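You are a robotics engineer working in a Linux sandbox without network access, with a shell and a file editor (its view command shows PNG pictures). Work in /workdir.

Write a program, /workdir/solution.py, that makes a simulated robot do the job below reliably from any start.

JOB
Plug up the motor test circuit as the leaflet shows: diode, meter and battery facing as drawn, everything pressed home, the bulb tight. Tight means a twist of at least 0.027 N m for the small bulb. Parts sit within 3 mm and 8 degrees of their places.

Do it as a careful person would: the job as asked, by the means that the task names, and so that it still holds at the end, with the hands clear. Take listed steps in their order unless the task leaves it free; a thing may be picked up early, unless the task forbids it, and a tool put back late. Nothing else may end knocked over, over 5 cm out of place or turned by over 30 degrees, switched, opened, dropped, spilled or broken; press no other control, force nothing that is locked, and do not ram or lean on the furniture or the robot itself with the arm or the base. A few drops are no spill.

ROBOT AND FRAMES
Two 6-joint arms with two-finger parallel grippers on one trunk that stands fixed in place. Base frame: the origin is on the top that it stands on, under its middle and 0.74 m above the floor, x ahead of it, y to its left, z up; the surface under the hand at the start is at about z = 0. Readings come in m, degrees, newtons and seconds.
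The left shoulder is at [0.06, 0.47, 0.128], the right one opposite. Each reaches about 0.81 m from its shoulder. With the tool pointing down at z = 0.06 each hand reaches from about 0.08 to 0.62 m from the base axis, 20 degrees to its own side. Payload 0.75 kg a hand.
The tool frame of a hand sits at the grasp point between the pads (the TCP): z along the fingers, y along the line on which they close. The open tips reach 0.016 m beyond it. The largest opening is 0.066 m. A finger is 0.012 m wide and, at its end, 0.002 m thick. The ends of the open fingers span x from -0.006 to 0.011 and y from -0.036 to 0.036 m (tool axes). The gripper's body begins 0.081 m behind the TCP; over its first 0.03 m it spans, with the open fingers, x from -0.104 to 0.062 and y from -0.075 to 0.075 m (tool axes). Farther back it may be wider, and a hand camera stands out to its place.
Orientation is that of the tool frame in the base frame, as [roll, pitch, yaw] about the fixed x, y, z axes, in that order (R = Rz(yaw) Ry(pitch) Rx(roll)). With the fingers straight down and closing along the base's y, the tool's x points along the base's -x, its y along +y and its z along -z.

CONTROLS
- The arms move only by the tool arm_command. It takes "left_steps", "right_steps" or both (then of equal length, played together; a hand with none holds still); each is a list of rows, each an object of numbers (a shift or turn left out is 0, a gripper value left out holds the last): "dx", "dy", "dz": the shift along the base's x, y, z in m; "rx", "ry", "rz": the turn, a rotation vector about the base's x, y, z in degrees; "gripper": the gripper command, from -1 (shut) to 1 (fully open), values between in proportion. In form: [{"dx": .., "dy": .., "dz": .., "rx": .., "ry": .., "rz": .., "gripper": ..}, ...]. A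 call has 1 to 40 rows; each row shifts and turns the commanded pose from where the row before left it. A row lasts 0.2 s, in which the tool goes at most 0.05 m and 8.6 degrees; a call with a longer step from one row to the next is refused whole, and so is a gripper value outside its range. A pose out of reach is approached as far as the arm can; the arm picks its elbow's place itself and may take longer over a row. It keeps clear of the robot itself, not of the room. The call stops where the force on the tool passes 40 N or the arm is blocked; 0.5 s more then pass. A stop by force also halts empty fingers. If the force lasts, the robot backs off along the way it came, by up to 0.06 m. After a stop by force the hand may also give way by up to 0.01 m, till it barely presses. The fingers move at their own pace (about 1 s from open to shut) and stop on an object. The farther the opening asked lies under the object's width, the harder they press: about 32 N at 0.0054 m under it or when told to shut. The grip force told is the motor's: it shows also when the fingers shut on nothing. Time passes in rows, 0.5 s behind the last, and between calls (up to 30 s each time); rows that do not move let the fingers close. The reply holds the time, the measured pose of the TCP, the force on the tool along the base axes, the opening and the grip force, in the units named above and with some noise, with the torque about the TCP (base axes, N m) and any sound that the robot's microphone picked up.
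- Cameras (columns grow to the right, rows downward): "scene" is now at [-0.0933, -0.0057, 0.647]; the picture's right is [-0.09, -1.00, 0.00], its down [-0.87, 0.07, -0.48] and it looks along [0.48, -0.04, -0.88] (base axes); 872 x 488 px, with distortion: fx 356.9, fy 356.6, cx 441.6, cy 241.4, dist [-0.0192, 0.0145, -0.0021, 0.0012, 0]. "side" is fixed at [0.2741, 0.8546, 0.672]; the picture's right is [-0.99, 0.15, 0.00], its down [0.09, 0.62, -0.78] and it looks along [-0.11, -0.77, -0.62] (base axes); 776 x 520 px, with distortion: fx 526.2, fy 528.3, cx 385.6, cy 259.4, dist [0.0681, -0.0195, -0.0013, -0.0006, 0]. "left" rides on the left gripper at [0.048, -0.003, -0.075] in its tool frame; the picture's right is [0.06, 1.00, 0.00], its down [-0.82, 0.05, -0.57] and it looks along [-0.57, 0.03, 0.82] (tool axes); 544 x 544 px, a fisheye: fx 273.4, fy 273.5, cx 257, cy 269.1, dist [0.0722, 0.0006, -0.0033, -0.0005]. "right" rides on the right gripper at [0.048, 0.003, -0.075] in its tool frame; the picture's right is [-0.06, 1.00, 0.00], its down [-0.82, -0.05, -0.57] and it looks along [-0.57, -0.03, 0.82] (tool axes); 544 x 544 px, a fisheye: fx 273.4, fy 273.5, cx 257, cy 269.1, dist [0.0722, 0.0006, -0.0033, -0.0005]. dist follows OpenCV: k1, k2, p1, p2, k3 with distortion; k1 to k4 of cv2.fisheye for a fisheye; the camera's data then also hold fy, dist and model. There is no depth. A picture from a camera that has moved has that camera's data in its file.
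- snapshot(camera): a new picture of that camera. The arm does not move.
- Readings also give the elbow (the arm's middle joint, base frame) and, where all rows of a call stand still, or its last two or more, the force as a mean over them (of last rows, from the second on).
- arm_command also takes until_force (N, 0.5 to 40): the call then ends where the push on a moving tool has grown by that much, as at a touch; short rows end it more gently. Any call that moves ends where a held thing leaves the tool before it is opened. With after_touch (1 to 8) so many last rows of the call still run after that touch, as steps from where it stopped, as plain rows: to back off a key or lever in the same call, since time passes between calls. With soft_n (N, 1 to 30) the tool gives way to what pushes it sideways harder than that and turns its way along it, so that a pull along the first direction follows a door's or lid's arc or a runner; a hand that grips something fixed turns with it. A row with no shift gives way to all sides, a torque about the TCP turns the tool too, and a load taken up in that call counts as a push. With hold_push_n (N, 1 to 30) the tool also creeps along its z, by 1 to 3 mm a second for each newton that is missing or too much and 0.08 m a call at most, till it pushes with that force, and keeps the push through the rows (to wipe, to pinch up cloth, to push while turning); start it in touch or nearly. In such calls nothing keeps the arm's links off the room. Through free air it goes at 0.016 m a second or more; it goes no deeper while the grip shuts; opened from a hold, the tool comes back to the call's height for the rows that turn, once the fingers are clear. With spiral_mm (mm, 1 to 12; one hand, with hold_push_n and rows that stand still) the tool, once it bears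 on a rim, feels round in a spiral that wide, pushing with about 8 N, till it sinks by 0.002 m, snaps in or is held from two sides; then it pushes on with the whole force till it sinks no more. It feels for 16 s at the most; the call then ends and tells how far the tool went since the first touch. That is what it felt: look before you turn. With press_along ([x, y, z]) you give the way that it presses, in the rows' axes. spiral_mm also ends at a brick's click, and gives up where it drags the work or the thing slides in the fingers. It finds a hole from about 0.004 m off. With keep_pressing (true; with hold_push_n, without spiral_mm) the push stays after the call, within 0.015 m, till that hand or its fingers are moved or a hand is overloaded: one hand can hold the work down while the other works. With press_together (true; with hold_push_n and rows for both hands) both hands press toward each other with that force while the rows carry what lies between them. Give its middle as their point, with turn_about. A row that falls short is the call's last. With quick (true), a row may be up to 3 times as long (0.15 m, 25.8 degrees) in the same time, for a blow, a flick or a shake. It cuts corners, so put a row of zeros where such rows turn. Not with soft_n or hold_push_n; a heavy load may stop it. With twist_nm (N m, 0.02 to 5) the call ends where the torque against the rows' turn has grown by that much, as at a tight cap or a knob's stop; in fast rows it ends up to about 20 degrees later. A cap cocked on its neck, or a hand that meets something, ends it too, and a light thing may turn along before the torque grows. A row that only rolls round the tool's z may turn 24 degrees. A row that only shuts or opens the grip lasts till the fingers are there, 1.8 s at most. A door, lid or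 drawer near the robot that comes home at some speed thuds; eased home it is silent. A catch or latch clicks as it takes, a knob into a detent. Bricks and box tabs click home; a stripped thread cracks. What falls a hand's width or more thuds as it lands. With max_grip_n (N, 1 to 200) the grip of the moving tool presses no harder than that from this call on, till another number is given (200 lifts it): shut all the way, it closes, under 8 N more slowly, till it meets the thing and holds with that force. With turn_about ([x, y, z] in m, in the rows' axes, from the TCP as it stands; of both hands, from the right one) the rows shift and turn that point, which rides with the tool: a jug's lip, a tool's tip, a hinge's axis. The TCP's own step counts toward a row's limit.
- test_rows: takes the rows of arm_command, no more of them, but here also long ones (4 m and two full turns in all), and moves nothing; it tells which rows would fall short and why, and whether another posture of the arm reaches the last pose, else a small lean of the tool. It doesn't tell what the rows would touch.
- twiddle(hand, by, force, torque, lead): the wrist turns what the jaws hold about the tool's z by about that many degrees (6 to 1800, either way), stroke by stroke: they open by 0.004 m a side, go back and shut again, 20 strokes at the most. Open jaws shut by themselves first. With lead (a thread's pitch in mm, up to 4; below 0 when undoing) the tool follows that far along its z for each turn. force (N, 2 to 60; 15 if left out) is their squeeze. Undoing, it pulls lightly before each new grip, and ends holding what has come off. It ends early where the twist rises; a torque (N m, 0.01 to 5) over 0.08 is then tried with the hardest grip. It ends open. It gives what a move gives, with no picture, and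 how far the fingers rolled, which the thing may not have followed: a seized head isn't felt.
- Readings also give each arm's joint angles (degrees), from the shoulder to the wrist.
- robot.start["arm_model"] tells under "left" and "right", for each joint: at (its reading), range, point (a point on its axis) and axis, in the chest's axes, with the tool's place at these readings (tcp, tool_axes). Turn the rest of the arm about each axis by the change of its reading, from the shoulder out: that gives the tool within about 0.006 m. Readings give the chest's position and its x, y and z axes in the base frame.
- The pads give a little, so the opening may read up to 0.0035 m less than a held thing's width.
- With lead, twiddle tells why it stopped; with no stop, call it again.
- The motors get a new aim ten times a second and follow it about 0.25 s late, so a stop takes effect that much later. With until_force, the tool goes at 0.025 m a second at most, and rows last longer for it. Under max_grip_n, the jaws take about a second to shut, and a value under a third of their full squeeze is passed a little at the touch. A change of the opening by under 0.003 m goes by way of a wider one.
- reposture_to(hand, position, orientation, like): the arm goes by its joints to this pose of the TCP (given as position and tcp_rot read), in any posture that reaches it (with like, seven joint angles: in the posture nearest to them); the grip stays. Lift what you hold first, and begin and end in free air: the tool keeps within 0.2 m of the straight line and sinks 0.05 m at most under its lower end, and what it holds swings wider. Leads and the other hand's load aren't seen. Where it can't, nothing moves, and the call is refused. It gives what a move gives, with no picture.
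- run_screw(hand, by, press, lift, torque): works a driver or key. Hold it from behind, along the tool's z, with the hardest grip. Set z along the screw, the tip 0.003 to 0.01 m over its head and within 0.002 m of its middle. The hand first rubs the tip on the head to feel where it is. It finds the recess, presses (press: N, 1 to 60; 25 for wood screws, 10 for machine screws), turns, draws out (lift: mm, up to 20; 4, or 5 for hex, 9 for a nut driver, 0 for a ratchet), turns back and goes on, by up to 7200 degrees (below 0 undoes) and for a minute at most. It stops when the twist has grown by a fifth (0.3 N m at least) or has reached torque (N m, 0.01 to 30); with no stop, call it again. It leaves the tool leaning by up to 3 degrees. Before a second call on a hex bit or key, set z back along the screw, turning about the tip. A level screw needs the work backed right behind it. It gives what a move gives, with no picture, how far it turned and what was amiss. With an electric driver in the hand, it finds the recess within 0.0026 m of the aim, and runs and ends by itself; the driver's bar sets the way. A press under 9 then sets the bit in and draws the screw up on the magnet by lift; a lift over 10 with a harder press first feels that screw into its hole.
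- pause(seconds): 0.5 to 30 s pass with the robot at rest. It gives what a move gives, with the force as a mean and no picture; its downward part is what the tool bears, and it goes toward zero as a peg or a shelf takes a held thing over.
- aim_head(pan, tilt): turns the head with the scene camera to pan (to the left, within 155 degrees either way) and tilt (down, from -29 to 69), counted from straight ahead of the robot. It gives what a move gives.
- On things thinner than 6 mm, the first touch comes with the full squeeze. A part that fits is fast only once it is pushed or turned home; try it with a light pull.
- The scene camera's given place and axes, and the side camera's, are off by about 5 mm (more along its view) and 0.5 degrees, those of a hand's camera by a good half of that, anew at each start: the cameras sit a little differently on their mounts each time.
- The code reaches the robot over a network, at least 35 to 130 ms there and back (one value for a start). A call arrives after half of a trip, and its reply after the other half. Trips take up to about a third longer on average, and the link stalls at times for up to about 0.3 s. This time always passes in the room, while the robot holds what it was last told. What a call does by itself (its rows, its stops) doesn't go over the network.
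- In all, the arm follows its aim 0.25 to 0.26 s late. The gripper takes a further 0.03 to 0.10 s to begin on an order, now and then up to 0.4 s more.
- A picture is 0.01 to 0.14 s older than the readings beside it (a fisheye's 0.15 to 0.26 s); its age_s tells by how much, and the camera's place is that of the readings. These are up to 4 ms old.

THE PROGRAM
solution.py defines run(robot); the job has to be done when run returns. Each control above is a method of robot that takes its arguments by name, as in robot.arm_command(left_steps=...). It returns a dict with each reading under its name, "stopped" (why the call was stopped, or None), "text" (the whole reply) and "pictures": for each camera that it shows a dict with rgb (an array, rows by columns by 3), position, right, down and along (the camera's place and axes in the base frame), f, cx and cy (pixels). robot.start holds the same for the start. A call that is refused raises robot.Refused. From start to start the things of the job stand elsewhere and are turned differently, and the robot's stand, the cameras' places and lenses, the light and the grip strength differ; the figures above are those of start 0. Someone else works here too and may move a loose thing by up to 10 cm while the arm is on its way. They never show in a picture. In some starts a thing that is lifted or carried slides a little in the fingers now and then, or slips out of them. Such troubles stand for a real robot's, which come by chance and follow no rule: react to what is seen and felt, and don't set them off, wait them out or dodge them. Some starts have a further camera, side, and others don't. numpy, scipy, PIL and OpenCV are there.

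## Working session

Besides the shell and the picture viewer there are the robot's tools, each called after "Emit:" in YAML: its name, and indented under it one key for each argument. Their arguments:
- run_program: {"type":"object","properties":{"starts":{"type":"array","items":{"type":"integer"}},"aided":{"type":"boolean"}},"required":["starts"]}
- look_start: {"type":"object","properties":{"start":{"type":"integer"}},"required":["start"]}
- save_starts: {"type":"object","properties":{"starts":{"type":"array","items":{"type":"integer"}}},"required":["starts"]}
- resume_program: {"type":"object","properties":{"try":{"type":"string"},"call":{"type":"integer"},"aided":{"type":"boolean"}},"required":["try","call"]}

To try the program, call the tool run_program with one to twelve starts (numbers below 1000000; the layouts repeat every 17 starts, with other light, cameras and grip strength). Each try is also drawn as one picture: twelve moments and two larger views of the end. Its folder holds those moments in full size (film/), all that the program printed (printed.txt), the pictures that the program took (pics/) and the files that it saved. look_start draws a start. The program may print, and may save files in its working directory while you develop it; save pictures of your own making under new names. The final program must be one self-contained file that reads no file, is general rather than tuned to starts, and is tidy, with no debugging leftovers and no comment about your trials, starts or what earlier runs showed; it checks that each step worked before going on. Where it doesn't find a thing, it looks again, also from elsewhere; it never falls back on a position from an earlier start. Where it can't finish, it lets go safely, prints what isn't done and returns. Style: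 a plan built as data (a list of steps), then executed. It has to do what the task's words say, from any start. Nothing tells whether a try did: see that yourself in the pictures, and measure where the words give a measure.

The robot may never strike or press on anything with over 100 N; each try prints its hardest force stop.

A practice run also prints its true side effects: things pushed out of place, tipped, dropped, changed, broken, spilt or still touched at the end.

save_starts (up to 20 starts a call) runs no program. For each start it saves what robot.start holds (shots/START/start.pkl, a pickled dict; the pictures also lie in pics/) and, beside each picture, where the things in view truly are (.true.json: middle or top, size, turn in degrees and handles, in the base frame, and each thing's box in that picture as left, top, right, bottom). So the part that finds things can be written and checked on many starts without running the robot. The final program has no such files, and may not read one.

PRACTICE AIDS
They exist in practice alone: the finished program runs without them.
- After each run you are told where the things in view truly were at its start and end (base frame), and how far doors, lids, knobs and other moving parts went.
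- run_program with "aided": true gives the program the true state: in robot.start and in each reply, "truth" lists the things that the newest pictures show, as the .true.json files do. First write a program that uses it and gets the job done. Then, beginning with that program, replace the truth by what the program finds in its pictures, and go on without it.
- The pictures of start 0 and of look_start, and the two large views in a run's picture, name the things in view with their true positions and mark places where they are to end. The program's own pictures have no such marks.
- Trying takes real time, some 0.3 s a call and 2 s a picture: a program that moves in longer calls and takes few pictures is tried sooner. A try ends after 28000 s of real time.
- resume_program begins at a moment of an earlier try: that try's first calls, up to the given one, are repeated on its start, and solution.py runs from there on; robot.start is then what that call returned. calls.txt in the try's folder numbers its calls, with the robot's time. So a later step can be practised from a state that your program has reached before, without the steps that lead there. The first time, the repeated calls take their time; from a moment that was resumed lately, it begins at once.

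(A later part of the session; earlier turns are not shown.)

```bash
cd /workdir/dev; cat src/90_plan* src/35_hand* src/30_parts*; cat x5.py; cat trace.py
```

```text
# ---------------------------------------------------------------- the plan

ATTEMPTS = 12


@dataclass(eq=False)
class Step:
    """An action on a part over a socket; rows run from far to near and columns from left to right.

    The part ends at the level above the board, facing as given, a stroke below its first touch.
    The push is in newtons, the seek for its hole in millimetres and the twist in newton metres.
    """
    action: object
    kind: Kind
    row: int
    column: int
    facing: float = -90 * DEG
    level: float = 0.0
    stroke: float = 13.8 * MM
    push: float = 22
    seek: float = 3
    twist: float = 0.0

    @property
    def seats(self):
        """All the poses in which the part is in its place."""
        count = 12 if self.level else self.kind.symmetry
        return shift(SOCKETS[self.row, self.column] + self.level * Z) @ about(Z, self.facing + np.arange(count) * 2 * np.pi / count)


SET_IN, SCREW_TIGHT, PRESS_HOME = Worker.set_in, Worker.screw_tight, Worker.press_home
PLAN = [
    Step(SET_IN, LINK, 0, 3),
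    Step(SET_IN, LINK, 1, 0),
    Step(SET_IN, LINK, 1, 3),
    Step(SET_IN, LINK, 2, 2),
    Step(SET_IN, DIODE, 0, 2, facing=90 * DEG),
    Step(SET_IN, RESISTOR, 1, 2),
    Step(SET_IN, METER, 0, 0),
    Step(SET_IN, HOLDER, 1, 1),
    Step(SET_IN, BULB, 1, 1, level=30 * MM, stroke=5.5 * MM, push=5),
    Step(SCREW_TIGHT, BULB, 1, 1, level=26 * MM, twist=0.06),
    Step(PRESS_HOME, HOLDER, 1, 1),
    Step(SET_IN, CONTROL, 2, 3),
    Step(SET_IN, FUSE, 2, 1),
    Step(SET_IN, KNOB, 2, 3, level=21 * MM, stroke=11 * MM, seek=2),
    Step(SET_IN, MOTOR, 0, 1),
    Step(SET_IN, PROPELLER, 0, 1, level=58 * MM, stroke=8 * MM, push=15, seek=2),
    Step(SET_IN, BATTERY, 2, 0),
]


def run(robot):
    rig, worker, to_do = Rig(robot), None, list(PLAN)
    try:
        scout = Scout(rig)
        worker = Worker(rig, scout)
        for kind in KINDS:
            scout.follow_leads(kind, sum(step.kind is kind and step.action is SET_IN for step in PLAN), scout.survey, 2)
        while to_do:
            worker.carry_out(to_do[0])
            to_do.pop(0)
    except Setback as setback:
        print(f"Giving up: {setback}. Not done: {', '.join(step.kind.name for step in to_do)}.")
    try:
        for arm in rig.arms if worker else ():
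            worker.lay_down(arm)
            worker.space.park(arm)
    except Setback as setback:
        print(f"The hands could not be taken clear: {setback}.")
# ---------------------------------------------------------------- the hands

WIDEST = 66 * MM
TIP = np.array([2.75, 0, 16]) * MM
TIP_WIDTH = 11.5 * MM


def finger(side):
    """A finger in the tool's frame, with the hand shut: a wedge that grows from its tip."""
    sections = ((-45, -10, 23, 24), (16, -3, 8.5, 2))
    wedge = stack(*[(rectangle(high - low, thick, (low + high) / 2, side * thick / 2), z)
                    for z, low, high, thick in sections])
    return Body(wedge, box(46, 26, -81, -42, x=11, y=side * 13), spacing=4 * MM)


FINGERS = {side: finger(side) for side in (-1, 1)}
PALM = Body(box(70, 150, -125, -78, x=5), box(106, 56, -135, -78, x=-53), box(34, 36, -110, -65, x=47),
            box(90, 90, -235, -125), spacing=14 * MM)
LIMB = Body(box(70, 70, 40, 335), spacing=35 * MM)


def finger_solid(opening):
    return joined([body.at(shift(side * opening / 2 * Y)) for side, body in FINGERS.items()])


def hand_solid(opening):
    return joined([finger_solid(opening), PALM])


def finger_cloud(opening):
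    return np.vstack([body.cloud + side * opening / 2 * Y for side, body in FINGERS.items()])


def hand_cloud(opening):
    return np.vstack([finger_cloud(opening), PALM.cloud])


# ---------------------------------------------------------------- the parts

@dataclass(eq=False)
class Kind:
    """A sort of part.  Its origin is in the middle of the face on which it sits, z up.

    The squeeze is the grip that it bears, and the give how far the fingers may shut past its measure.
    """
    name: str
    body: Body
    core: np.ndarray
    symmetry: int = 2
    squeeze: float = 200
    give: float = 4.5 * MM

    @property
    def colour(self):
        return self.body.pieces[0].colour

    @property
    def chief_colours(self):
        return {"meter": ("teal", "white"), "battery": ("orange", "label")}.get(self.name, (self.colour,))

    @property
    def reach(self):
        return np.linalg.norm(self.body.corners - self.core, axis=1).max()

    @property
    def girth(self):
        """The mean size of the first and chief piece."""
        return max(np.ptp(self.body.pieces[0].rings, axis=(0, 1)).mean(), self.body.radius * 0.7)

    @cached_property
    def attitudes(self):
        """Rotations that cover all ways in which the part can lie."""
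        spins = np.arange(0, 360 / self.symmetry, 18) if self.symmetry else [0]
        return np.array([axes_from(d, Z) @ turn(spin * DEG * Z) for d in sphere(130) for spin in spins])

    @cached_property
    def tumbles(self):
        """The turns about the core after which the part may look much the same."""
        turns = [about(axis, k * 90 * DEG) for axis in (X, Y) for k in (1, 2, 3)]
        turns += [about(Z, k * 45 * DEG) for k in range(1, 8 // self.symmetry if self.symmetry else 0)]
        return shift(self.core) @ np.array(turns) @ shift(-self.core)

    @cached_property
    def overturns(self):
        """The tumbles that put another face on top and leave the chief piece where it is."""
        block = Body(self.body.pieces[0])
        return [t for t in self.tumbles if t[2, 2] < 0.5 and block.gaps(apply(t, block.corners)).max() < 1.5 * MM]

    @cached_property
    def resting(self):
        """The rotations in which the part can lie on a level surface."""
        ups = [X, Z, -Z]
        if self.symmetry:
            hull = ConvexHull(self.body.corners)
            a, b, c = hull.points[hull.simplices].transpose(1, 0, 2)
            areas = np.linalg.norm(np.cross(b - a, c - a), axis=1) / 2
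            ups += [-X, Y, -Y]
            for i in np.argsort(-areas):
                up = -hull.equations[i, :3]
                if areas[i] > 150 * MM ** 2 and abs(up[0]) < 0.1 and np.max(np.array(ups) @ up) < np.cos(4 * DEG):
                    ups.append(up)
        return np.array([turn(yaw * DEG * Z) @ axes_from(up, np.roll(up, 1) + 0.1).T
                         for up in ups for yaw in range(0, 360, 10 if self.symmetry or up[0] else 360)])


def plug(name, length, width, height, colour, *more, symmetry=2, core=None):
    pins = [lathe([(0.7, -13.8), (1.75, -11), (1.75, 0)], "steel", x=x, sides=10) for x in (-9.5, 9.5)]
    body = Body(box(length, width, 0, height, colour, bevel=0.8), *pins, *more)
    return Kind(name, body, (core or height / 2) * MM * Z, symmetry)


def blade(bearing):
    around = np.arange(14) * 2 * np.pi / 14
    outline = np.c_[18.9 + 15.5 * np.cos(around), 12.1 * np.sin(around) * (1 + 0.1 * np.cos(around))]
    return moved(prism(outline, -0.4, 0.4, "lime"), about(Z, bearing * DEG) @ shift(3.75 * MM * Z) @ about(X, 20 * DEG))


LINK = plug("link", 32, 14, 22, "black", mark(rectangle(26, 1.4), 22))
DIODE = plug("diode", 36, 20, 22, "blue", mark(rectangle(9, 1.8, x=-10.5), 22),
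             mark([(-6, -6.5), (5, 0), (-6, 6.5)], 22), mark(rectangle(2.6, 13, x=6.3), 22),
             mark(rectangle(7.4, 1.8, x=11.3), 22), symmetry=1)
RESISTOR = plug("resistor", 36, 20, 22, "purple", mark(rectangle(16, 8), 22),
                mark(rectangle(7, 1.8, x=-11.5), 22), mark(rectangle(7, 1.8, x=11.5), 22))
FUSE = plug("fuse", 36, 20, 22, "green", mark(rectangle(30, 1.8), 22),
            *[mark(rectangle(16, 1.4, y=y), 22) for y in (-3.6, 3.6)],
            *[mark(rectangle(1.4, 5.8, x=x), 22) for x in (-7.3, 7.3)])
METER = plug("meter", 46, 34, 24, "teal", mark(rectangle(40.5, 21, y=3.7), 24), symmetry=1)
HOLDER = plug("bulb holder", 36, 20, 14, "white", lathe([(7, 14), (7, 26)], "brass"))
CONTROL = plug("speed control", 36, 30, 20, "yellow", lathe([(3, 20), (3, 29), (1.8, 32)], "steel", sides=12))
MOTOR = plug("motor", 38, 34, 14, "red", lathe([(14, 14), (14, 52)], "steel", sides=24),
             lathe([(5, 52), (5, 54)], "steel", sides=12), lathe([(1, 54), (1, 66)], "steel", sides=8))
BATTERY = plug("battery", 56, 30, 12, "orange", box(45, 26, 12, 29, "label", x=-1.5, bevel=1.0),
               mark(rectangle(12.6, 24.6, x=-17.1), 29, "black"), mark(rectangle(2.4, 24.6, x=19.2), 29, "black"),
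               lathe([(5.6, 29), (5.6, 29.1)], "cream", x=11.5, y=-4.2),
               *[box(3.4, 7, 17, 24, "steel", x=22.7, y=y) for y in (-6.3, 6.3)], symmetry=1, core=13)
BULB = Kind("bulb", Body(lathe([(7.5, 0), (7.7, 9), (6.6, 14.5), (3.2, 19)], "cream", sides=20),
                         lathe([(3, -9), (4.2, -7.5), (4.2, 0)], "steel", sides=12)), 9 * MM * Z, 0, 18)
KNOB = Kind("knob", Body(lathe([(10.9, 0), (10.9, 13), (9.9, 15)], "black", sides=24),
                         lathe([(7.7, 15), (7.7, 15.1)], "steel", sides=24)), 7.5 * MM * Z, 0)
PROPELLER = Kind("propeller", Body(lathe([(6, 0), (6, 6), (5, 8.5), (3.5, 10.5)], "lime"), *map(blade, (0, 120, 240))),
                 5 * MM * Z, 3, give=12 * MM)
# From the easiest to tell apart to the hardest.
KINDS = [METER, CONTROL, RESISTOR, BATTERY, MOTOR, PROPELLER, FUSE, DIODE, HOLDER, BULB, LINK, KNOB]
# Where both fingertips can press on a part: how far apart, and how high up.
SHOULDERS = {LINK: (14, 22), DIODE: (16, 22), RESISTOR: (16, 22), FUSE: (16, 22), METER: (22, 24), HOLDER: (24, 14),
             CONTROL: (24, 20), MOTOR: (17, 52), BATTERY: (22, 29), KNOB: (8, 15), PROPELLER: (0, 10.5)}

# ---------------------------------------------------------------- the bench

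BOARD_TOP = 36 * MM
SOCKETS = lattice([56, 0, -56], [108, 36, -36, -108], [36]).reshape(3, 4, 3) * MM
BLOCKS = lattice([90, 20, -50], [-320, -230, 230, 320], [28]) * MM
FIXTURE = Body(box(290, 740, -20, 12, x=-13), box(180, 300, 0, 36), box(192, 84, 0, 26), box(60, 314, 0, 26),
               *[box(22, 40, 0, z, x=x, y=y) for x, y, z in BLOCKS / MM],
               lathe([(11, 0), (11, 26)], x=-120, y=230, sides=8), box(3000, 3000, -100, 0))
WALL = -660 * MM
# The leaflet on its stand, a keep-out bank for whatever lies on either side of it, and the wall on the right.
BACKDROP = Body(stack((rectangle(215, 430, x=272), 0), (rectangle(55, 430, x=345), 275)),
                stack((rectangle(270, 1300, x=365), 0), (rectangle(240, 1300, x=380), 110)),
                box(3000, 400, 0, 2000, y=WALL / MM - 200))
# The camera's pole and the feet of the arms, in the robot's base frame.
STANDS = Body(lathe([(55, 0), (55, 25)], sides=8), lathe([(25, 0), (25, 700)], sides=8),
              *[lathe([(r, 0), (r, top)], x=60, y=y, sides=8) for y in (-470, 470) for r, top in ((110, 8), (72, 165))])


import os;os.environ['OPENBLAS_NUM_THREADS']='1'
import sys,pickle,glob,time
sys.path.insert(0,'/workdir/dev')
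import sol,trace as tr
from sol import *
np.set_printoptions(suppress=True,linewidth=200,precision=1)
def load(run,n=0):
    d=pickle.load(open(sorted(glob.glob(f'/workdir/runs/{run}/c/*.pkl'))[n],'rb'));rig=object.__new__(Rig);rig.arms=[]
    for a in d['arms']:x=object.__new__(Arm);x.__dict__.update(a,load=None,grasp=None,mishaps=[]);rig.arms.append(x)
    sp=Space(rig,d['stand']);sp.loose=[Part(KINDS[k],p) for k,p,V in d['loose']];sp.seated=[Part(KINDS[k],p) for k,p in d['seated']]
    return rig,sp,d
if __name__=='__main__':
    rig,sp,d=load('023_start33');arm=rig.arms[0];S=apply(arm.base,arm.shoulder);print(S*1000)
    sp.loose=[]
    for kind in(LINK,BULB):
      for r in(.105,.115,.125,.135,.15):
        out=[]
        for yaw in range(0,360,30):
            R=about(Z,yaw*DEG)@about(X,np.pi/2);P=R.copy();P[:3,3]=np.r_[S[:2]+r*np.array([.92,-.39]),0]-R[:3,:3]@kind.core*[1,1,0];P[2,3]=-apply(R,kind.body.corners)[:,2].min()
            p=Part(kind,P);ob=sp.obstacles()
            h=bench_holds([arm],grasps_of(kind),[P],ob);t=bench_holds([arm],touches_of(p),[P],ob)
            out.append('%4.1f/%3.1f'%(h[0].worth if h else np.inf,t[0].cost if t else np.inf))
        print(kind.name,r,*out)
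"""Dev instrumentation: logs calls and fits of a built solution module."""
import os;os.environ['OPENBLAS_NUM_THREADS']='1'
import time,pickle,functools,traceback,sys
import numpy as np,cv2
cv2.setNumThreads(1)
np.set_printoptions(suppress=True,linewidth=220,precision=1)
S={'t':0,'n':0,'img':0,'robot':None,'truth':{}}
def log(*a):
    with open('trace.txt','a') as f:print('%3d %5.1f'%(S['n'],S['t']),*a,file=f)
def slim(m,v):
    import copy;w=copy.copy(v);w.rgb=cv2.imencode('.png',v.rgb)[1];return w
def draw(m,kind,place,view,n=260):
    c=m.apply(place,kind.body.middle);p=m.Patch(view,c,kind.body.radius-8e-3);im=(255*np.clip(p.light**.4545*.85,0,1)**.75).astype(np.uint8);f=n/im.shape[0];im=cv2.resize(im,(n,n),interpolation=cv2.INTER_CUBIC)
    o=m.Outline(kind.body,place,p,np.zeros(2),4)
    if len(o.points):
        for (u,v),r in zip((o.start+.5)*f-.5,o.rim):
            if 0<=u<n-1 and 0<=v<n-1:im[int(round(v)),int(round(u))]=(255,0,255) if r else(0,255,255)
    return im
def err(m,a,b,frame=None):
    R=np.eye(3) if frame is None else frame[:3,:3].T
    return '%s %s'%(R@(a-b)[:3,3]*1000,np.degrees(R@m.turn_vector(a@m.inverse(b))))
def show(m,tag,kind,place,views,text=''):
    S['img']+=1;ims=[draw(m,kind,place,v) for v in views];cv2.putText(ims[0],'%d %s %s'%(S['img'],tag,text),(2,12),0,.42,(255,0,0))
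    os.makedirs('f',exist_ok=True);cv2.imwrite('f/%03d.jpg'%S['img'],np.hstack(ims)[:,:,::-1]);return S['img']
T0=time.time()
def checkpoint(m,w,step):
    os.makedirs('c',exist_ok=True);K=m.KINDS.index
    d=dict(n=S['n'],step=m.PLAN.index(step),stand=w.scout.stand,arms=[{k:v for k,v in a.__dict__.items() if k not in('load','grasp')} for a in w.rig.arms],
           loose=[(K(p.kind),p.place,[slim(m,v) for v in p.views]) for p in w.space.loose],seated=[(K(p.kind),p.place) for p in w.space.seated])
    pickle.dump(d,open('c/%03d.pkl'%S['n'],'wb'))
def restore(m,robot,path):
    d=pickle.load(open(path,'rb'));rig=object.__new__(m.Rig);rig.robot=robot;rig.snaps=0;rig.arms=[]
    for a in d['arms']:x=object.__new__(m.Arm);x.__dict__.update(a,load=None,grasp=None,mishaps=[]);rig.arms.append(x)
    sc=object.__new__(m.Scout);sc.rig,sc.stand,sc.duds,sc.letdowns,sc.survey=rig,d['stand'],[],[],None;sc.space=m.Space(rig,sc.stand)
    for a in rig.arms:a.read(robot.start)
    for k,p,V in d['loose']:
        for v in V:v.rgb=cv2.imdecode(v.rgb,1)
        sc.space.loose.append(m.Part(m.KINDS[k],p,V))
    sc.space.seated=[m.Part(m.KINDS[k],p,home=True) for k,p in d['seated']];rig.snaps=len(d['seated']);S['n']=d['n'];return m.Worker(rig,sc),d['step']
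def spy(robot):
    class R:
        start=robot.start;Refused=robot.Refused
        def __getattr__(s,n):return getattr(robot,n)
        def snapshot(s,**k):
            r=robot.snapshot(**k);S['truth']=r.get('truth') or [];return r
    return R()
def board():
    T=S['truth'];B=[t for t in T if 'board' in t['name']]
    if B:
        c=np.array(B[0]['centre']);log(' TRUTH board',B[0]['centre'],B[0]['yaw'],*['%s(%d,%d z%d t%d y%d)'%(t['name'].replace(' plug','').split()[-1],*np.round((np.array(t['centre'])-c)[:2]*1000),round(t['foot_top_z'][0]*1000),t['tilt'],t['yaw']) for t in T if t is not B[0] and np.all(np.abs(np.array(t['centre'])-c)[:2]<[.09,.15])])
def install(m):
    def wrap(owner,name):
        def deco(g):
            f=getattr(owner,name);setattr(owner,name,functools.wraps(f)(lambda *a,**k:g(f,*a,**k)))
        return deco
    @wrap(m.Rig,'call')
    def _(f,self,control,**k):
        r=f(self,control,**k);S['t']=r['time'];S['n']+=1;S['reply']=r
        with open('calls.pkl','ab') as g:pickle.dump((control,k,{a:b for a,b in r.items() if a not in('pictures','text','arm_model')}),g)
        extra=[l for l in r['text'].split('\n') if not l.startswith(('left_','right_','time','chest','head','truth')) and 'allow a turn' not in l and 'stops so far' not in l and l.strip()];extra=[e.replace('it sank and bears again, or is held from two sides','sank').replace('tool went since the first touch','went') for e in extra]
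        if extra or r['stopped']:log('   !',control,[e[:200] for e in extra])
        return r
    @wrap(m.Rig,'look')
    def _(f,self,arm,*a,**k):
        v=f(self,arm,*a,**k);S['n']+=1;S['view']=v;return v
    @wrap(m.Scout,'head_view')
    def _(f,*a,**k):
        v=f(*a,**k);S['n']+=1;return v
    @wrap(m.Rig,'follow')
    def _(f,self,arm,c):
        f(self,arm,c);log('  follow',arm.hand,len(c),'q',np.degrees(arm.q).round(),'err',err(m,arm.tool,arm.tool_at(c[-1])))
    @wrap(m.Rig,'glide')
    def _(f,self,arm,g,*a,**k):
        d=m.distance(arm.tool,g);f(self,arm,g,*a,**k);log('  glide',arm.hand,'%.0f'%(d*1000),'err',err(m,arm.tool,g),'dq',np.round(np.degrees(arm.q-arm.joints_for(g)),2).tolist())
    @wrap(m.Rig,'bear_down')
    def _(f,self,arm,push,*a,**k):
        T=arm.tool;n=self.snaps;r=f(self,arm,push,*a,**k);log('  bear',arm.hand,push,k,'snap' if self.snaps>n else '-','went',err(m,arm.tool,T),'open %.1f'%(arm.opening*1000),'part z %.1f'%(1000*(arm.tool@arm.load.place)[2,3]) if arm.load else 'tool %s'%(arm.tool[:3,3]*1000));return r
    @wrap(m.Rig,'wind')
    def _(f,self,arm,*a,**k):
        r=f(self,arm,*a,**k);log('  wind %.0f'%np.degrees(r[0]),r[1],'Tz',S['reply'][arm.hand+'_wrist_torque'][2]);return r
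    for nm in('spread','shut'):
        @wrap(m.Rig,nm)
        def _(f,self,arm,o,nm=nm):
            T={x:x.tool for x in self.arms};f(self,arm,o);log('  '+nm,arm.hand,'%.1f -> %.1f'%(o*(1000 if o<1 else 1),arm.opening*1000),'moved',*[(x.tool-T[x])[:3,3]*1000 for x in self.arms])
    def keep(name,o):
        os.makedirs('d',exist_ok=True);pickle.dump(o,open('d/%03d_%s.pkl'%(S['img'],name),'wb'))
    @wrap(m.Search,'best')
    def _(f,self):
        kind,views,point=self.kind,[p.view for p in self.patches],self.point
        t=time.process_time();b=f(self);i=show(m,'search',kind,b.place,views,'%d %.2f'%(max(b.score,-999),b.share))
        log(' search #%d'%i,kind.name,'at',m.apply(b.place,kind.core)*1000,'tilt %.0f'%np.degrees(np.arccos(np.clip(b.place[2,2],-1,1))),'score %.0f share %.2f'%(b.score,b.share),'cpu %.1f'%(time.process_time()-t))
        keep('search',(kind.name,[slim(m,v) for v in views],point,b.place));return b
    @wrap(m,'refit')
    def _(f,kind,views,place,firm,*a,**k):
        b=f(kind,views,place,firm,*a,**k)
        if S.get('quiet'):return b
        i=show(m,'refit',kind,b.place,views,'%d %.2f'%(max(b.score,-999),b.share))
        log(' refit #%d'%i,kind.name,'moved',err(m,b.place@m.shift(kind.core),place@m.shift(kind.core)),'score %.0f share %.2f'%(b.score,b.share))
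        keep('refit',(kind.name,[slim(m,v) for v in views],place,firm,b.place));return b
    @wrap(m,'search_offered')
    def _(f,kind,own,view,tool,place):
        S['quiet']=1;b=f(kind,own,view,tool,place);S['quiet']=0;i=show(m,'offer',kind,b.place,[view],'%d %.2f'%(max(b.score,-999),b.share))
        log(' offered #%d'%i,kind.name,'moved',err(m,b.place@m.shift(kind.core),place@m.shift(kind.core)),'score %.0f share %.2f'%(b.score,b.share))
        keep('offer',(kind.name,[slim(m,v) for v in(own,view)],place,b.place));return b
    @wrap(m,'search_slid')
    def _(f,kind,view,tool,place):
        b=f(kind,view,tool,place);S['slid']=b;return b
    @wrap(m.Worker,'measure_load')
    def _(f,self,arm,view):
        L=arm.load;kind=L.kind;tool=view.camera@m.inverse(arm.eye);A=tool@L.anchor;old=L.anchor;S['quiet']=1;r=f(self,arm,view);S['quiet']=0;P=tool@L.place;s=S['slid'];C=m.shift(kind.core)
        h=m.fit_edges(kind,[m.Patch(view,m.apply(P,kind.core),kind.reach)],P,m.FINE[1:],(P,m.LOOSE*1e4))
        i=show(m,'grip',kind,P,[view],'%d %.2f'%(max(h.score,-999),h.share))
        log(' inhand #%d'%i,kind.name,r,'SLID' if L.anchor is not old else '','moved(tool)',err(m,P@C,A@C,tool),'score %.0f share %.2f'%(h.score,h.share),'alt',err(m,s.place@C,A@C,tool),'%+.0f'%(s.merit-h.merit),'sure %.0f'%L.sureness)
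        keep('grip',(kind.name,[slim(m,view)],tool,A,P));return r
    @wrap(m.Survey,'leads')
    def _(f,self,kind,*a,**k):
        t=time.process_time();r=f(self,kind,*a,**k);log(' leads',kind.name,len(r),*['(%.0f,%.0f):%.0f'%(p[0]*1000,p[1]*1000,s) for p,s in sorted(r,key=lambda x:-x[1])[:6]],'cpu %.1f'%(time.process_time()-t));return r
    @wrap(m.Worker,'carry_out')
    def _(f,self,step):
        log('=====',step.action.__name__,step.kind.name,step.row,step.column,'cpu %.0f wall %.0f'%(time.process_time(),time.time()-T0));checkpoint(m,self,step);f(self,step);board()
    @wrap(m,'cheapest_route')
    def _(f,kind,arms,a,b,*x,**k):
        c,route=f(kind,arms,a,b,*x,**k)
        log(' route',kind.name,len(a),len(b),'cost %.1f'%c,' '.join('%s/w%d/l%d/c%.1f+%.1f/g%.1f'%(h.arm.hand[0],h.grasp.width*1000+.5,np.degrees(np.arccos(-h.tool[2,2]*.99999)),h.grasp.cost,h.cost,h.gape*1000) for h in route or []));return c,route
    @wrap(m,'registered')
    def _(f,view,*a,**k):
        r=f(view,*a,**k);c=r[1].mean(0) if len(r[1]) else np.zeros(3);log('  registered',len(r[1]),(m.apply(r[0].camera@m.inverse(view.camera),c)-c)*1000);return r
    old=m.Setback.__init__
    def init(self,*a):
        old(self,*a);log('SETBACK',*a);S['setbacks']=S.get('setbacks',0)+1
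        if S['setbacks']>S.get('most',12) or S['t']>S.get('until',1900):S['most']=S['until']=1e9;raise RuntimeError('dev abort')
    m.Setback.__init__=init
```

```bash
cd /workdir; grep -l "robot's body" runs/*/trace.txt; grep -n "robot's body" runs/*/trace.txt | cut -c1-330 | head -50
```

```text
runs/010_start0/trace.txt
runs/020_start3/trace.txt
runs/025_start35/trace.txt
runs/029_start69/trace.txt
runs/010_start0/trace.txt:164:148 266.9    ! arm_command None ["left hand out of reach, approached as far as the arm can: row 5 (row 5: the arm would meet the robot's body; short by 0.004 m and 0.0 degrees)"]
runs/020_start3/trace.txt:813:672 1213.9    ! arm_command ["left hand out of reach, approached as far as the arm can: row 2 (row 2: the arm would meet the robot's body; short by 0.008 m and 0.0 degrees)"]
runs/020_start3/trace.txt:827:683 1234.7    ! arm_command ["left hand out of reach, approached as far as the arm can: row 2 (row 2: the arm would meet the robot's body; short by 0.007 m and 0.0 degrees)"]
runs/020_start3/trace.txt:841:694 1255.4    ! arm_command ["left hand out of reach, approached as far as the arm can: row 1 (row 1: the arm would meet the robot's body; short by 0.003 m and 0.0 degrees)"]
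runs/020_start3/trace.txt:855:705 1276.1    ! arm_command ["left hand out of reach, approached as far as the arm can: row 1 (row 1: the arm would meet the robot's body; short by 0.003 m and 0.0 degrees)"]
runs/020_start3/trace.txt:869:716 1297.0    ! arm_command ["left hand out of reach, approached as far as the arm can: row 2 (row 2: the arm would meet the robot's body; short by 0.008 m and 0.0 degrees)"]
runs/020_start3/trace.txt:883:727 1317.7    ! arm_command ["left hand out of reach, approached as far as the arm can: row 2 (row 2: the arm would meet the robot's body; short by 0.008 m and 0.0 degrees)"]
runs/020_start3/trace.txt:897:738 1338.8    ! arm_command ["left hand out of reach, approached as far as the arm can: row 2 (row 2: the arm would meet the robot's body; short by 0.007 m and 0.0 degrees)"]
runs/020_start3/trace.txt:911:749 1359.2    ! arm_command ["left hand out of reach, approached as far as the arm can: row 2 (row 2: the arm would meet the robot's body; short by 0.008 m and 0.0 degrees)"]
runs/020_start3/trace.txt:925:760 1379.8    ! arm_command ["left hand out of reach, approached as far as the arm can: row 2 (row 2: the arm would meet the robot's body; short by 0.008 m and 0.0 degrees)"]
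runs/025_start35/trace.txt:133:135 247.6    ! arm_command ["left hand out of reach, approached as far as the arm can: row 1 (row 1: the arm would meet the robot's body; short by 0.028 m and 0.0 degrees)"]
runs/029_start69/trace.txt:131:129 240.0    ! arm_command ["left hand out of reach, approached as far as the arm can: row 35 (row 35: the arm would meet the robot's body; short by 0.006 m and 1.0 degrees)"]
runs/029_start69/trace.txt:272:234 417.1    ! arm_command ["left hand out of reach, approached as far as the arm can: row 19 (row 19: the arm would meet the robot's body; short by 0.005 m and 0.0 degrees)"]
runs/029_start69/trace.txt:280:240 431.2    ! arm_command ["left hand out of reach, approached as far as the arm can: row 15 (row 15: the arm would meet the robot's body; short by 0.005 m and 0.0 degrees)"]
runs/029_start69/trace.txt:310:266 482.3    ! arm_command ["left hand out of reach, approached as far as the arm can: row 27 (row 27: the arm would meet the robot's body; short by 0.006 m and 0.0 degrees)"]
runs/029_start69/trace.txt:319:273 497.9    ! arm_command ["stopped in row 1 (left hand): the force on the tool passed its limit at 56 N (the readings are from after the stop) (hand on the robot's body); the commanded pose is now the measured one"]
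runs/029_start69/trace.txt:321:275 499.8    ! arm_command ["left hand out of reach, approached as far as the arm can: row 1 (row 1: the arm would meet the robot's body; short by 0.004 m and 0.0 degrees)"]
runs/029_start69/trace.txt:324:277 501.9    ! arm_command ["left hand out of reach, approached as far as the arm can: row 1 (row 1: the arm would meet the robot's body; short by 0.006 m and 1.0 degrees)"]
runs/029_start69/trace.txt:332:283 522.2    ! arm_command ["left hand out of reach, approached as far as the arm can: row 38 (row 38: the arm would meet the robot's body; short by 0.004 m and 0.0 degrees)"]
runs/029_start69/trace.txt:340:289 535.2    ! arm_command ["left hand out of reach, approached as far as the arm can: row 6 (row 6: the arm would meet the robot's body; short by 0.01 m and 1.0 degrees)"]
runs/029_start69/trace.txt:348:295 548.0    ! arm_command ["left hand out of reach, approached as far as the arm can: row 12 (row 12: the arm would meet the robot's body; short by 0.004 m and 0.0 degrees)"]
runs/029_start69/trace.txt:356:301 560.7    ! arm_command ["left hand out of reach, approached as far as the arm can: row 6 (row 6: the arm would meet the robot's body; short by 0.014 m and 1.0 degrees)"]
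runs/029_start69/trace.txt:364:307 573.3    ! arm_command ["left hand out of reach, approached as far as the arm can: row 11 (row 11: the arm would meet the robot's body; short by 0.005 m and 0.0 degrees)"]
```

```bash
cd /workdir; grep -n "SETBACK\|stopped\|Stopped\|force" runs/029_start73/trace.txt runs/029_start77/trace.txt | cut -c1-300 | head -50; cat runs/029_start73/printed.txt runs/029_start77/printed.txt
```

```text
runs/029_start73/trace.txt:172:165 300.7    ! arm_command ['the left went: [0.0006, -0.0004, -0.0046]', 'heard: snap', 'stopped in row 1 (left hand): sank; the commanded pose is now the measured one']
runs/029_start73/trace.txt:217:200 357.0    ! arm_command ['the left went: [-0.0002, -0.001, -0.0061]', 'heard: snap', 'stopped in row 1 (left hand): sank; the commanded pose is now the measured one']
runs/029_start73/trace.txt:270:242 416.1    ! arm_command ['stopped in row 1 (left hand): the force on the tool passed its limit at 40 N (the readings are from after the stop); the commanded pose is now the measured one']
runs/029_start73/trace.txt:315:276 467.9    ! arm_command ['the right went: [0.0001, 0.0002, -0.0082]', 'heard: snap', 'stopped in row 1 (right hand): sank; the commanded pose is now the measured one']
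runs/029_start73/trace.txt:348:300 501.4    ! arm_command ['the right went: [0.0008, 0.0009, -0.007]', 'heard: snap', 'stopped in row 1 (right hand): sank; the commanded pose is now the measured one']
runs/029_start73/trace.txt:397:336 557.4    ! arm_command ['the left went: [0.0, -0.0003, -0.0056]', 'heard: snap', 'stopped in row 1 (left hand): sank; the commanded pose is now the measured one']
runs/029_start73/trace.txt:425:355 590.1    ! arm_command ['the left went: [0.0, -0.0002, -0.006]', 'heard: snap', 'stopped in row 1 (left hand): sank; the commanded pose is now the measured one']
runs/029_start73/trace.txt:475:393 657.5    ! arm_command ['the right went: [0.0019, 0.0015, -0.0144]', 'heard: snap', 'stopped in row 1 (right hand): sank; the commanded pose is now the measured one']
runs/029_start73/trace.txt:546:451 778.0    ! arm_command ['stopped in row 32 (left hand): the torque grew by the amount asked; the commanded pose is now the measured one']
runs/029_start73/trace.txt:560:463 803.4    ! arm_command ['stopped in row 14 (left hand): the torque grew by the amount asked; the commanded pose is now the measured one']
runs/029_start73/trace.txt:574:474 819.6    ! arm_command ['stopped in row 4 (left hand): the torque grew by the amount asked; the commanded pose is now the measured one']
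runs/029_start73/trace.txt:629:517 897.3    ! arm_command ['the left went: [0.0, -0.0001, -0.0048]', 'heard: snap', 'stopped in row 1 (left hand): sank; the commanded pose is now the measured one']
runs/029_start73/trace.txt:656:536 930.5    ! arm_command ['the left went: [0.0004, 0.0, -0.0064]', 'heard: snap', 'stopped in row 1 (left hand): sank; the commanded pose is now the measured one']
runs/029_start73/trace.txt:737:599 1037.8    ! arm_command ['the left went: [0.001, 0.0019, -0.0142]', 'heard: snap', 'stopped in row 1 (left hand): sank; the commanded pose is now the measured one']
runs/029_start73/trace.txt:769:623 1082.1    ! arm_command ['the right went: [0.0001, -0.0028, -0.0075]', 'heard: snap', 'stopped in row 1 (right hand): sank; the commanded pose is now the measured one']
runs/029_start73/trace.txt:824:658 1148.8    ! arm_command ['the right went: [0.0006, 0.0021, -0.0062]', 'heard: snap', 'stopped in row 1 (right hand): sank; the commanded pose is now the measured one']
runs/029_start77/trace.txt:148:143 261.3    ! arm_command ['the right went: [0.0, -0.0001, -0.0127]', 'heard: snap', 'stopped in row 1 (right hand): sank; the commanded pose is now the measured one']
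runs/029_start77/trace.txt:195:179 319.0    ! arm_command ['the right went: [0.0003, 0.0019, -0.0078]', 'heard: snap', 'stopped in row 1 (right hand): sank; the commanded pose is now the measured one']
runs/029_start77/trace.txt:241:214 390.2    ! arm_command ['the left went: [0.0013, 0.0034, -0.0147]', 'heard: snap', 'stopped in row 1 (left hand): sank; the commanded pose is now the measured one']
runs/029_start77/trace.txt:288:250 447.0    ! arm_command ['the right went: [-0.0001, -0.0001, -0.0087]', 'heard: snap', 'stopped in row 1 (right hand): sank; the commanded pose is now the measured one']
runs/029_start77/trace.txt:340:286 509.7    ! arm_command ['the left went: [-0.0002, 0.0001, -0.0051]', 'heard: snap', 'stopped in row 1 (left hand): sank; the commanded pose is now the measured one']
runs/029_start77/trace.txt:387:322 565.5    ! arm_command ['the right went: [0.0002, 0.0006, -0.0064]', 'heard: snap', 'stopped in row 1 (right hand): sank; the commanded pose is now the measured one']
runs/029_start77/trace.txt:416:342 602.2    ! arm_command ['the left went: [-0.0002, 0.0, -0.0058]', 'heard: snap', 'stopped in row 1 (left hand): sank; the commanded pose is now the measured one']
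runs/029_start77/trace.txt:465:379 660.2    ! arm_command ['the right went: [-0.0001, 0.0011, -0.0065]', 'heard: snap', 'stopped in row 1 (right hand): sank; the commanded pose is now the measured one']
runs/029_start77/trace.txt:493:399 697.0    ! arm_command ['the left went: [0.0002, -0.0001, -0.0031]', 'stopped in row 1 (left hand): sank; the commanded pose is now the measured one']
runs/029_start77/trace.txt:537:436 778.6    ! arm_command ['stopped in row 27 (left hand): the torque grew by the amount asked; the commanded pose is now the measured one']
runs/029_start77/trace.txt:551:447 799.0    ! arm_command ['stopped in row 6 (left hand): the torque grew by the amount asked; the commanded pose is now the measured one']
runs/029_start77/trace.txt:589:475 849.4    ! arm_command ['the right went: [0.0002, 0.0002, -0.0068]', 'heard: snap', 'stopped in row 1 (right hand): sank; the commanded pose is now the measured one']
runs/029_start77/trace.txt:638:514 912.4    ! arm_command ['stopped in row 1 (right hand): the force on the tool passed its limit at 40 N (the readings are from after the stop); the commanded pose is now the measured one']
runs/029_start77/trace.txt:799:629 1113.0    ! arm_command ['the right went: [0.0, 0.0022, -0.0117]', 'heard: snap', 'stopped in row 1 (right hand): sank; the commanded pose is now the measured one']
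cpu 116 wall 1840
cpu 119 wall 1867
```

```bash
cd /workdir; sed -n 255,290p runs/029_start73/trace.txt | cut -c1-260; echo ......; sed -n 625,655p runs/029_start77/trace.txt | cut -c1-260
```

```text
229 395.5   glide right 70 err [-0.4  1.7  2. ] [ 0.5 -0.1  0. ] dq [0.1, -0.01, -0.1, 0.51, -0.32, -0.28]
230 395.5   registered 10 [0.1 0.9 0.1]
230 395.5  inhand #55 link True  moved(tool) [-1.2  0.2 -0.5] [ 0.5  0.1 -0.4] score 128 share 0.94 alt [-1.   0.2 -0.3] [ 0.6  2.1 -0.4] -1 sure 0
231 399.2   follow right 1 q [ -8. -26. 106.   1.  99.  -7.] err [ 2.1  1.2 -1. ] [-0.4 -0.2  0.1]
232 403.2   follow left 2 q [ 57.  44.  51.  21.  61. 146.] err [2.3 0.6 2.6] [ 0.3 -0.1  0.2]
233 403.2   registered 10 [0.2 0.2 0.8]
233 403.2  inhand #56 link True  moved(tool) [-1.3  0.2 -0.6] [ 0.4  0.  -0.2] score 106 share 0.96 alt [-1.2  0.2 -0.5] [ 0.6  0.7 -0.2] +8 sure 0
234 405.0   glide left 12 err [-0.6 -0.8  0.5] [-0.3 -0.1 -0.1] dq [0.06, -0.08, 0.15, 0.16, -0.3, -0.17]
235 406.2   glide left 9 err [-1.5  1.  -0.8] [-0.1  0.1 -0.5] dq [-0.04, -0.26, 0.65, 0.46, -0.18, -0.74]
236 406.9   glide left 4 err [ 0.2  0.9 -0.8] [0.3 0.3 0.4] dq [-0.05, 0.04, -0.02, -0.11, 0.23, 0.54]
237 407.7   glide left 1 err [ 1.6 -1.5  2.4] [-0.3 -0.3 -0. ] dq [-0.03, 0.12, -0.57, -0.09, -0.01, -0.06]
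238 408.4   glide left 3 err [-0.2 -0.6 -1. ] [-0.1 -0.3  0. ] dq [0.13, -0.03, 0.27, -0.24, -0.5, 0.06]
239 410.6   bear left 2 {} - went [-0.1  0.6 -7.6] [-0.6 -0.   0.1] open 12.8 part z 42.6
240 413.6    ! arm_command ['heard: snap']
240 413.6   bear left 22 {} snap went [-0.  -2.  -7.2] [-2.9 -0.8 -0.3] open 13.0 part z 35.6
242 416.1    ! arm_command ['stopped in row 1 (left hand): the force on the tool passed its limit at 40 N (the readings are from after the stop); the commanded pose is now the measured one']
243 417.1   spread left 27.0 -> 26.9 moved [ 0.3  0.2 -7.9] [-0.1 -0.  -0. ]
244 418.8   glide left 55 err [ 0.3 -4.   5.9] [-1.  -0.5  0.1] dq [0.18, -0.14, -0.56, 0.1, -0.44, 0.1]
245 418.8   registered 10 [-0.2 -0.5  0.2]
245 418.8  refit #57 link moved [ 0.1 -0.2  3.2] [ 1.2 -0.4 -0. ] score 239 share 0.94
245 418.8  TRUTH board [0.34, -0.001, 0.024] -90.0 link(0,108 z22 t0 y-90) link(56,-108 z22 t0 y90) link(0,-108 z22 t1 y-90)
245 418.8 ===== set_in link 2 2 cpu 68 wall 664
245 418.8  route link 56 964 cost 2.8 l/w32/l0/c0.4+0.0/g6.5 r/w14/l46/c0.1+0.0/g5.0 r/w14/l0/c0.1+0.0/g6.5
246 420.9   spread left 45.0 -> 44.8 moved [ 0.   0.7 -0. ] [-0.  -0.1  0. ]
247 426.0   follow left 2 q [ 26. -12. 133.   4.  61. -23.] err [-0.6  1.4  1.2] [ 0.   0.1 -0.4]
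248 426.0  refit #58 link moved [-0.   0.2 -1.7] [0.4 0.5 0.3] score 281 share 0.82
248 426.0  refit #59 link moved [-0.2  0.2 -1.5] [-0.2  1.8 -0.1] score 223 share 0.68
249 428.1   glide left 36 err [ 1.3 -0.3  0.9] [-0.2 -0.2  0.1] dq [-0.14, -0.1, -0.13, 0.1, -0.09, -0.14]
250 429.2   glide left 9 err [-0.6 -0.1 -0.4] [0.2 0.3 0.1] dq [0.08, 0.2, -0.1, -0.01, 0.26, 0.19]
251 430.0   glide left 4 err [-0.1  0.1 -0.1] [ 0.  -0.2  0. ] dq [0.07, -0.09, 0.12, -0.12, -0.16, 0.18]
252 431.6   shut left 200.0 -> 30.9 moved [ 0.2  0.2 -0.2] [0. 0. 0.]
253 433.6   glide left 45 err [-0.4  1.  -2.7] [ 0.2 -0.   0.3] dq [-0.03, 0.21, 0.39, -0.18, -0.53, 0.34]
254 433.6   registered 4 [-0.4 -0.1  0. ]
254 433.6  inhand #60 link True  moved(tool) [-0.   0.3 -1.3] [-0.  -0.3  0.8] score 296 share 0.86 alt [-0.2  0.3 -1. ] [-0.3  3.   0.5] -5 sure 0
255 437.1   follow left 2 q [ 59.   8.  97.  -1.  29. -11.] err [ 1.3 -0.5  0.1] [ 0.1  0.1 -0.2]
256 437.1   registered 0 [ 0.  0. -0.]
......
502 891.1   spread left 45.7 -> 45.9 moved [-0.4  0.4 -0.2] [-0.   0.1  0.3]
503 893.1   glide left 70 err [ 1.4 -0.7  0.8] [-0.6 -0.3 -0.1] dq [-0.2, -0.04, 0.16, 0.57, -0.64, -0.7]
504 893.1  inhand #129 fuse True  moved(tool) [-1.2 -0.1 -0.7] [0.6 0.5 0.2] score 276 share 0.95 alt [-1.3 -0.2 -0.6] [0.7 2.1 0.3] +23 sure 0
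505 897.3   follow left 1 q [ -8. -27. 106.  -0. 100.  -9.] err [ 0.5  0.5 -0.3] [ 0.1 -0.6 -0. ]
506 901.3   follow right 2 q [ 64.  45.  45.   2.  92. 157.] err [1.3 0.8 4.6] [ 0.3 -0.5 -0.1]
507 901.3   registered 3 [-0.5  0.3  0.2]
507 901.3  inhand #130 fuse True  moved(tool) [-1.4 -0.1 -0.5] [0.4 0.7 0.2] score 286 share 0.98 alt [-1.5 -0.1 -0.4] [0.5 2.  0.2] +7 sure 0
508 903.2   glide right 13 err [-0.6  0.1 -2.9] [-0.1  0.   0. ] dq [0.07, 0.11, 0.35, -0.04, -0.35, 0.07]
509 903.9   glide right 5 err [0.  0.  0.9] [-0.1  0.   0.1] dq [0.01, 0.12, -0.39, -0.04, 0.39, -0.04]
510 904.7   glide right 5 err [ 0.2 -0.   1.3] [ 0.1  0.3 -0.1] dq [-0.14, 0.06, -0.36, 0.31, 0.36, -0.05]
511 906.9   bear right 2 {} - went [ -0.1  -0.2 -10.5] [ 0.3 -0.1 -0.1] open 18.7 part z 42.5
512 909.8    ! arm_command ['heard: snap']
512 909.8   bear right 22 {} snap went [-0.   0.6 -7.2] [ 2.4 -0.9  0.2] open 19.0 part z 35.5
514 912.4    ! arm_command ['stopped in row 1 (right hand): the force on the tool passed its limit at 40 N (the readings are from after the stop); the commanded pose is now the measured one']
515 913.4   spread right 33.0 -> 33.3 moved [-0.1 -0.   0.1] [ 1.4  0.6 -4.7]
516 915.2   glide right 55 err [0.9 1.4 6.6] [ 0.7 -0.5 -0. ] dq [0.03, -0.35, -0.6, -0.14, 0.16, 0.05]
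517 915.2   registered 3 [-0.4 -0.1 -0.5]
517 915.2  refit #131 fuse moved [-0.2  0.5  0.1] [1.  0.4 0.1] score 317 share 0.88
517 915.2  TRUTH board [0.341, 0.001, 0.024] -90.0 link(-56,-36 z22 t0 y90) meter(56,107 z22 t0 y-90) holder(0,35 z22 t0 y-90) link(0,108 z22 t1 y90) fuse(-56,36 z22 t0 y-90) diode(56,-37 z22 t0 y-90) link(0,-108 z22 t0 y-90) resistor(0,-36 z22 t0 y90) link(56
517 915.2 ===== set_in knob 2 3 cpu 100 wall 1508
517 915.2  route knob 20 8388 cost 3.4 l/w22/l30/c1.0+1.9/g6.5 l/w22/l30/c1.0+0.5/g6.5
518 918.5   spread left 34.6 -> 34.7 moved [0.  0.1 0.1] [0.2 0.6 2.1]
519 921.1   follow left 2 q [ 11.  -4. 136.  10.  76.  13.] err [ 0.8  0.5 -2.2] [-0.1  0.6  0.3]
520 921.1  refit #132 knob moved [ 1.1 -0.7 -1.4] [ 0.3 -0.8 -0.2] score 217 share 0.94
520 921.1  refit #133 knob moved [ 0.9 -0.7 -1.7] [-0.3 -0.4  0.5] score 190 share 0.95
521 923.1   glide left 33 err [-0.3 -0.5 -0.1] [-0.1  0.4 -0.2] dq [0.07, 0.28, -0.13, 0.1, 0.22, -0.19]
522 924.3   glide left 8 err [1.1 0.4 0.8] [ 0.1 -0.2 -0.2] dq [0.01, -0.16, -0.16, -0.23, 0.12, -0.04]
523 925.0   glide left 5 err [-0.3  0.2 -1. ] [ 0.1 -0.2 -0. ] dq [0.07, -0.01, 0.21, -0.05, -0.42, 0.02]
524 926.2   shut left 200.0 -> 20.4 moved [-0.8 -0.2 -0. ] [-0.   0.1  0.5]
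525 928.2   glide left 45 err [ 1.1 -0.8  0.5] [-0.2 -0.   0.4] dq [-0.15, 0.08, -0.19, 0.25, 0.04, 0.09]
526 928.2   registered 0 [ 0. -0. -0.]
```

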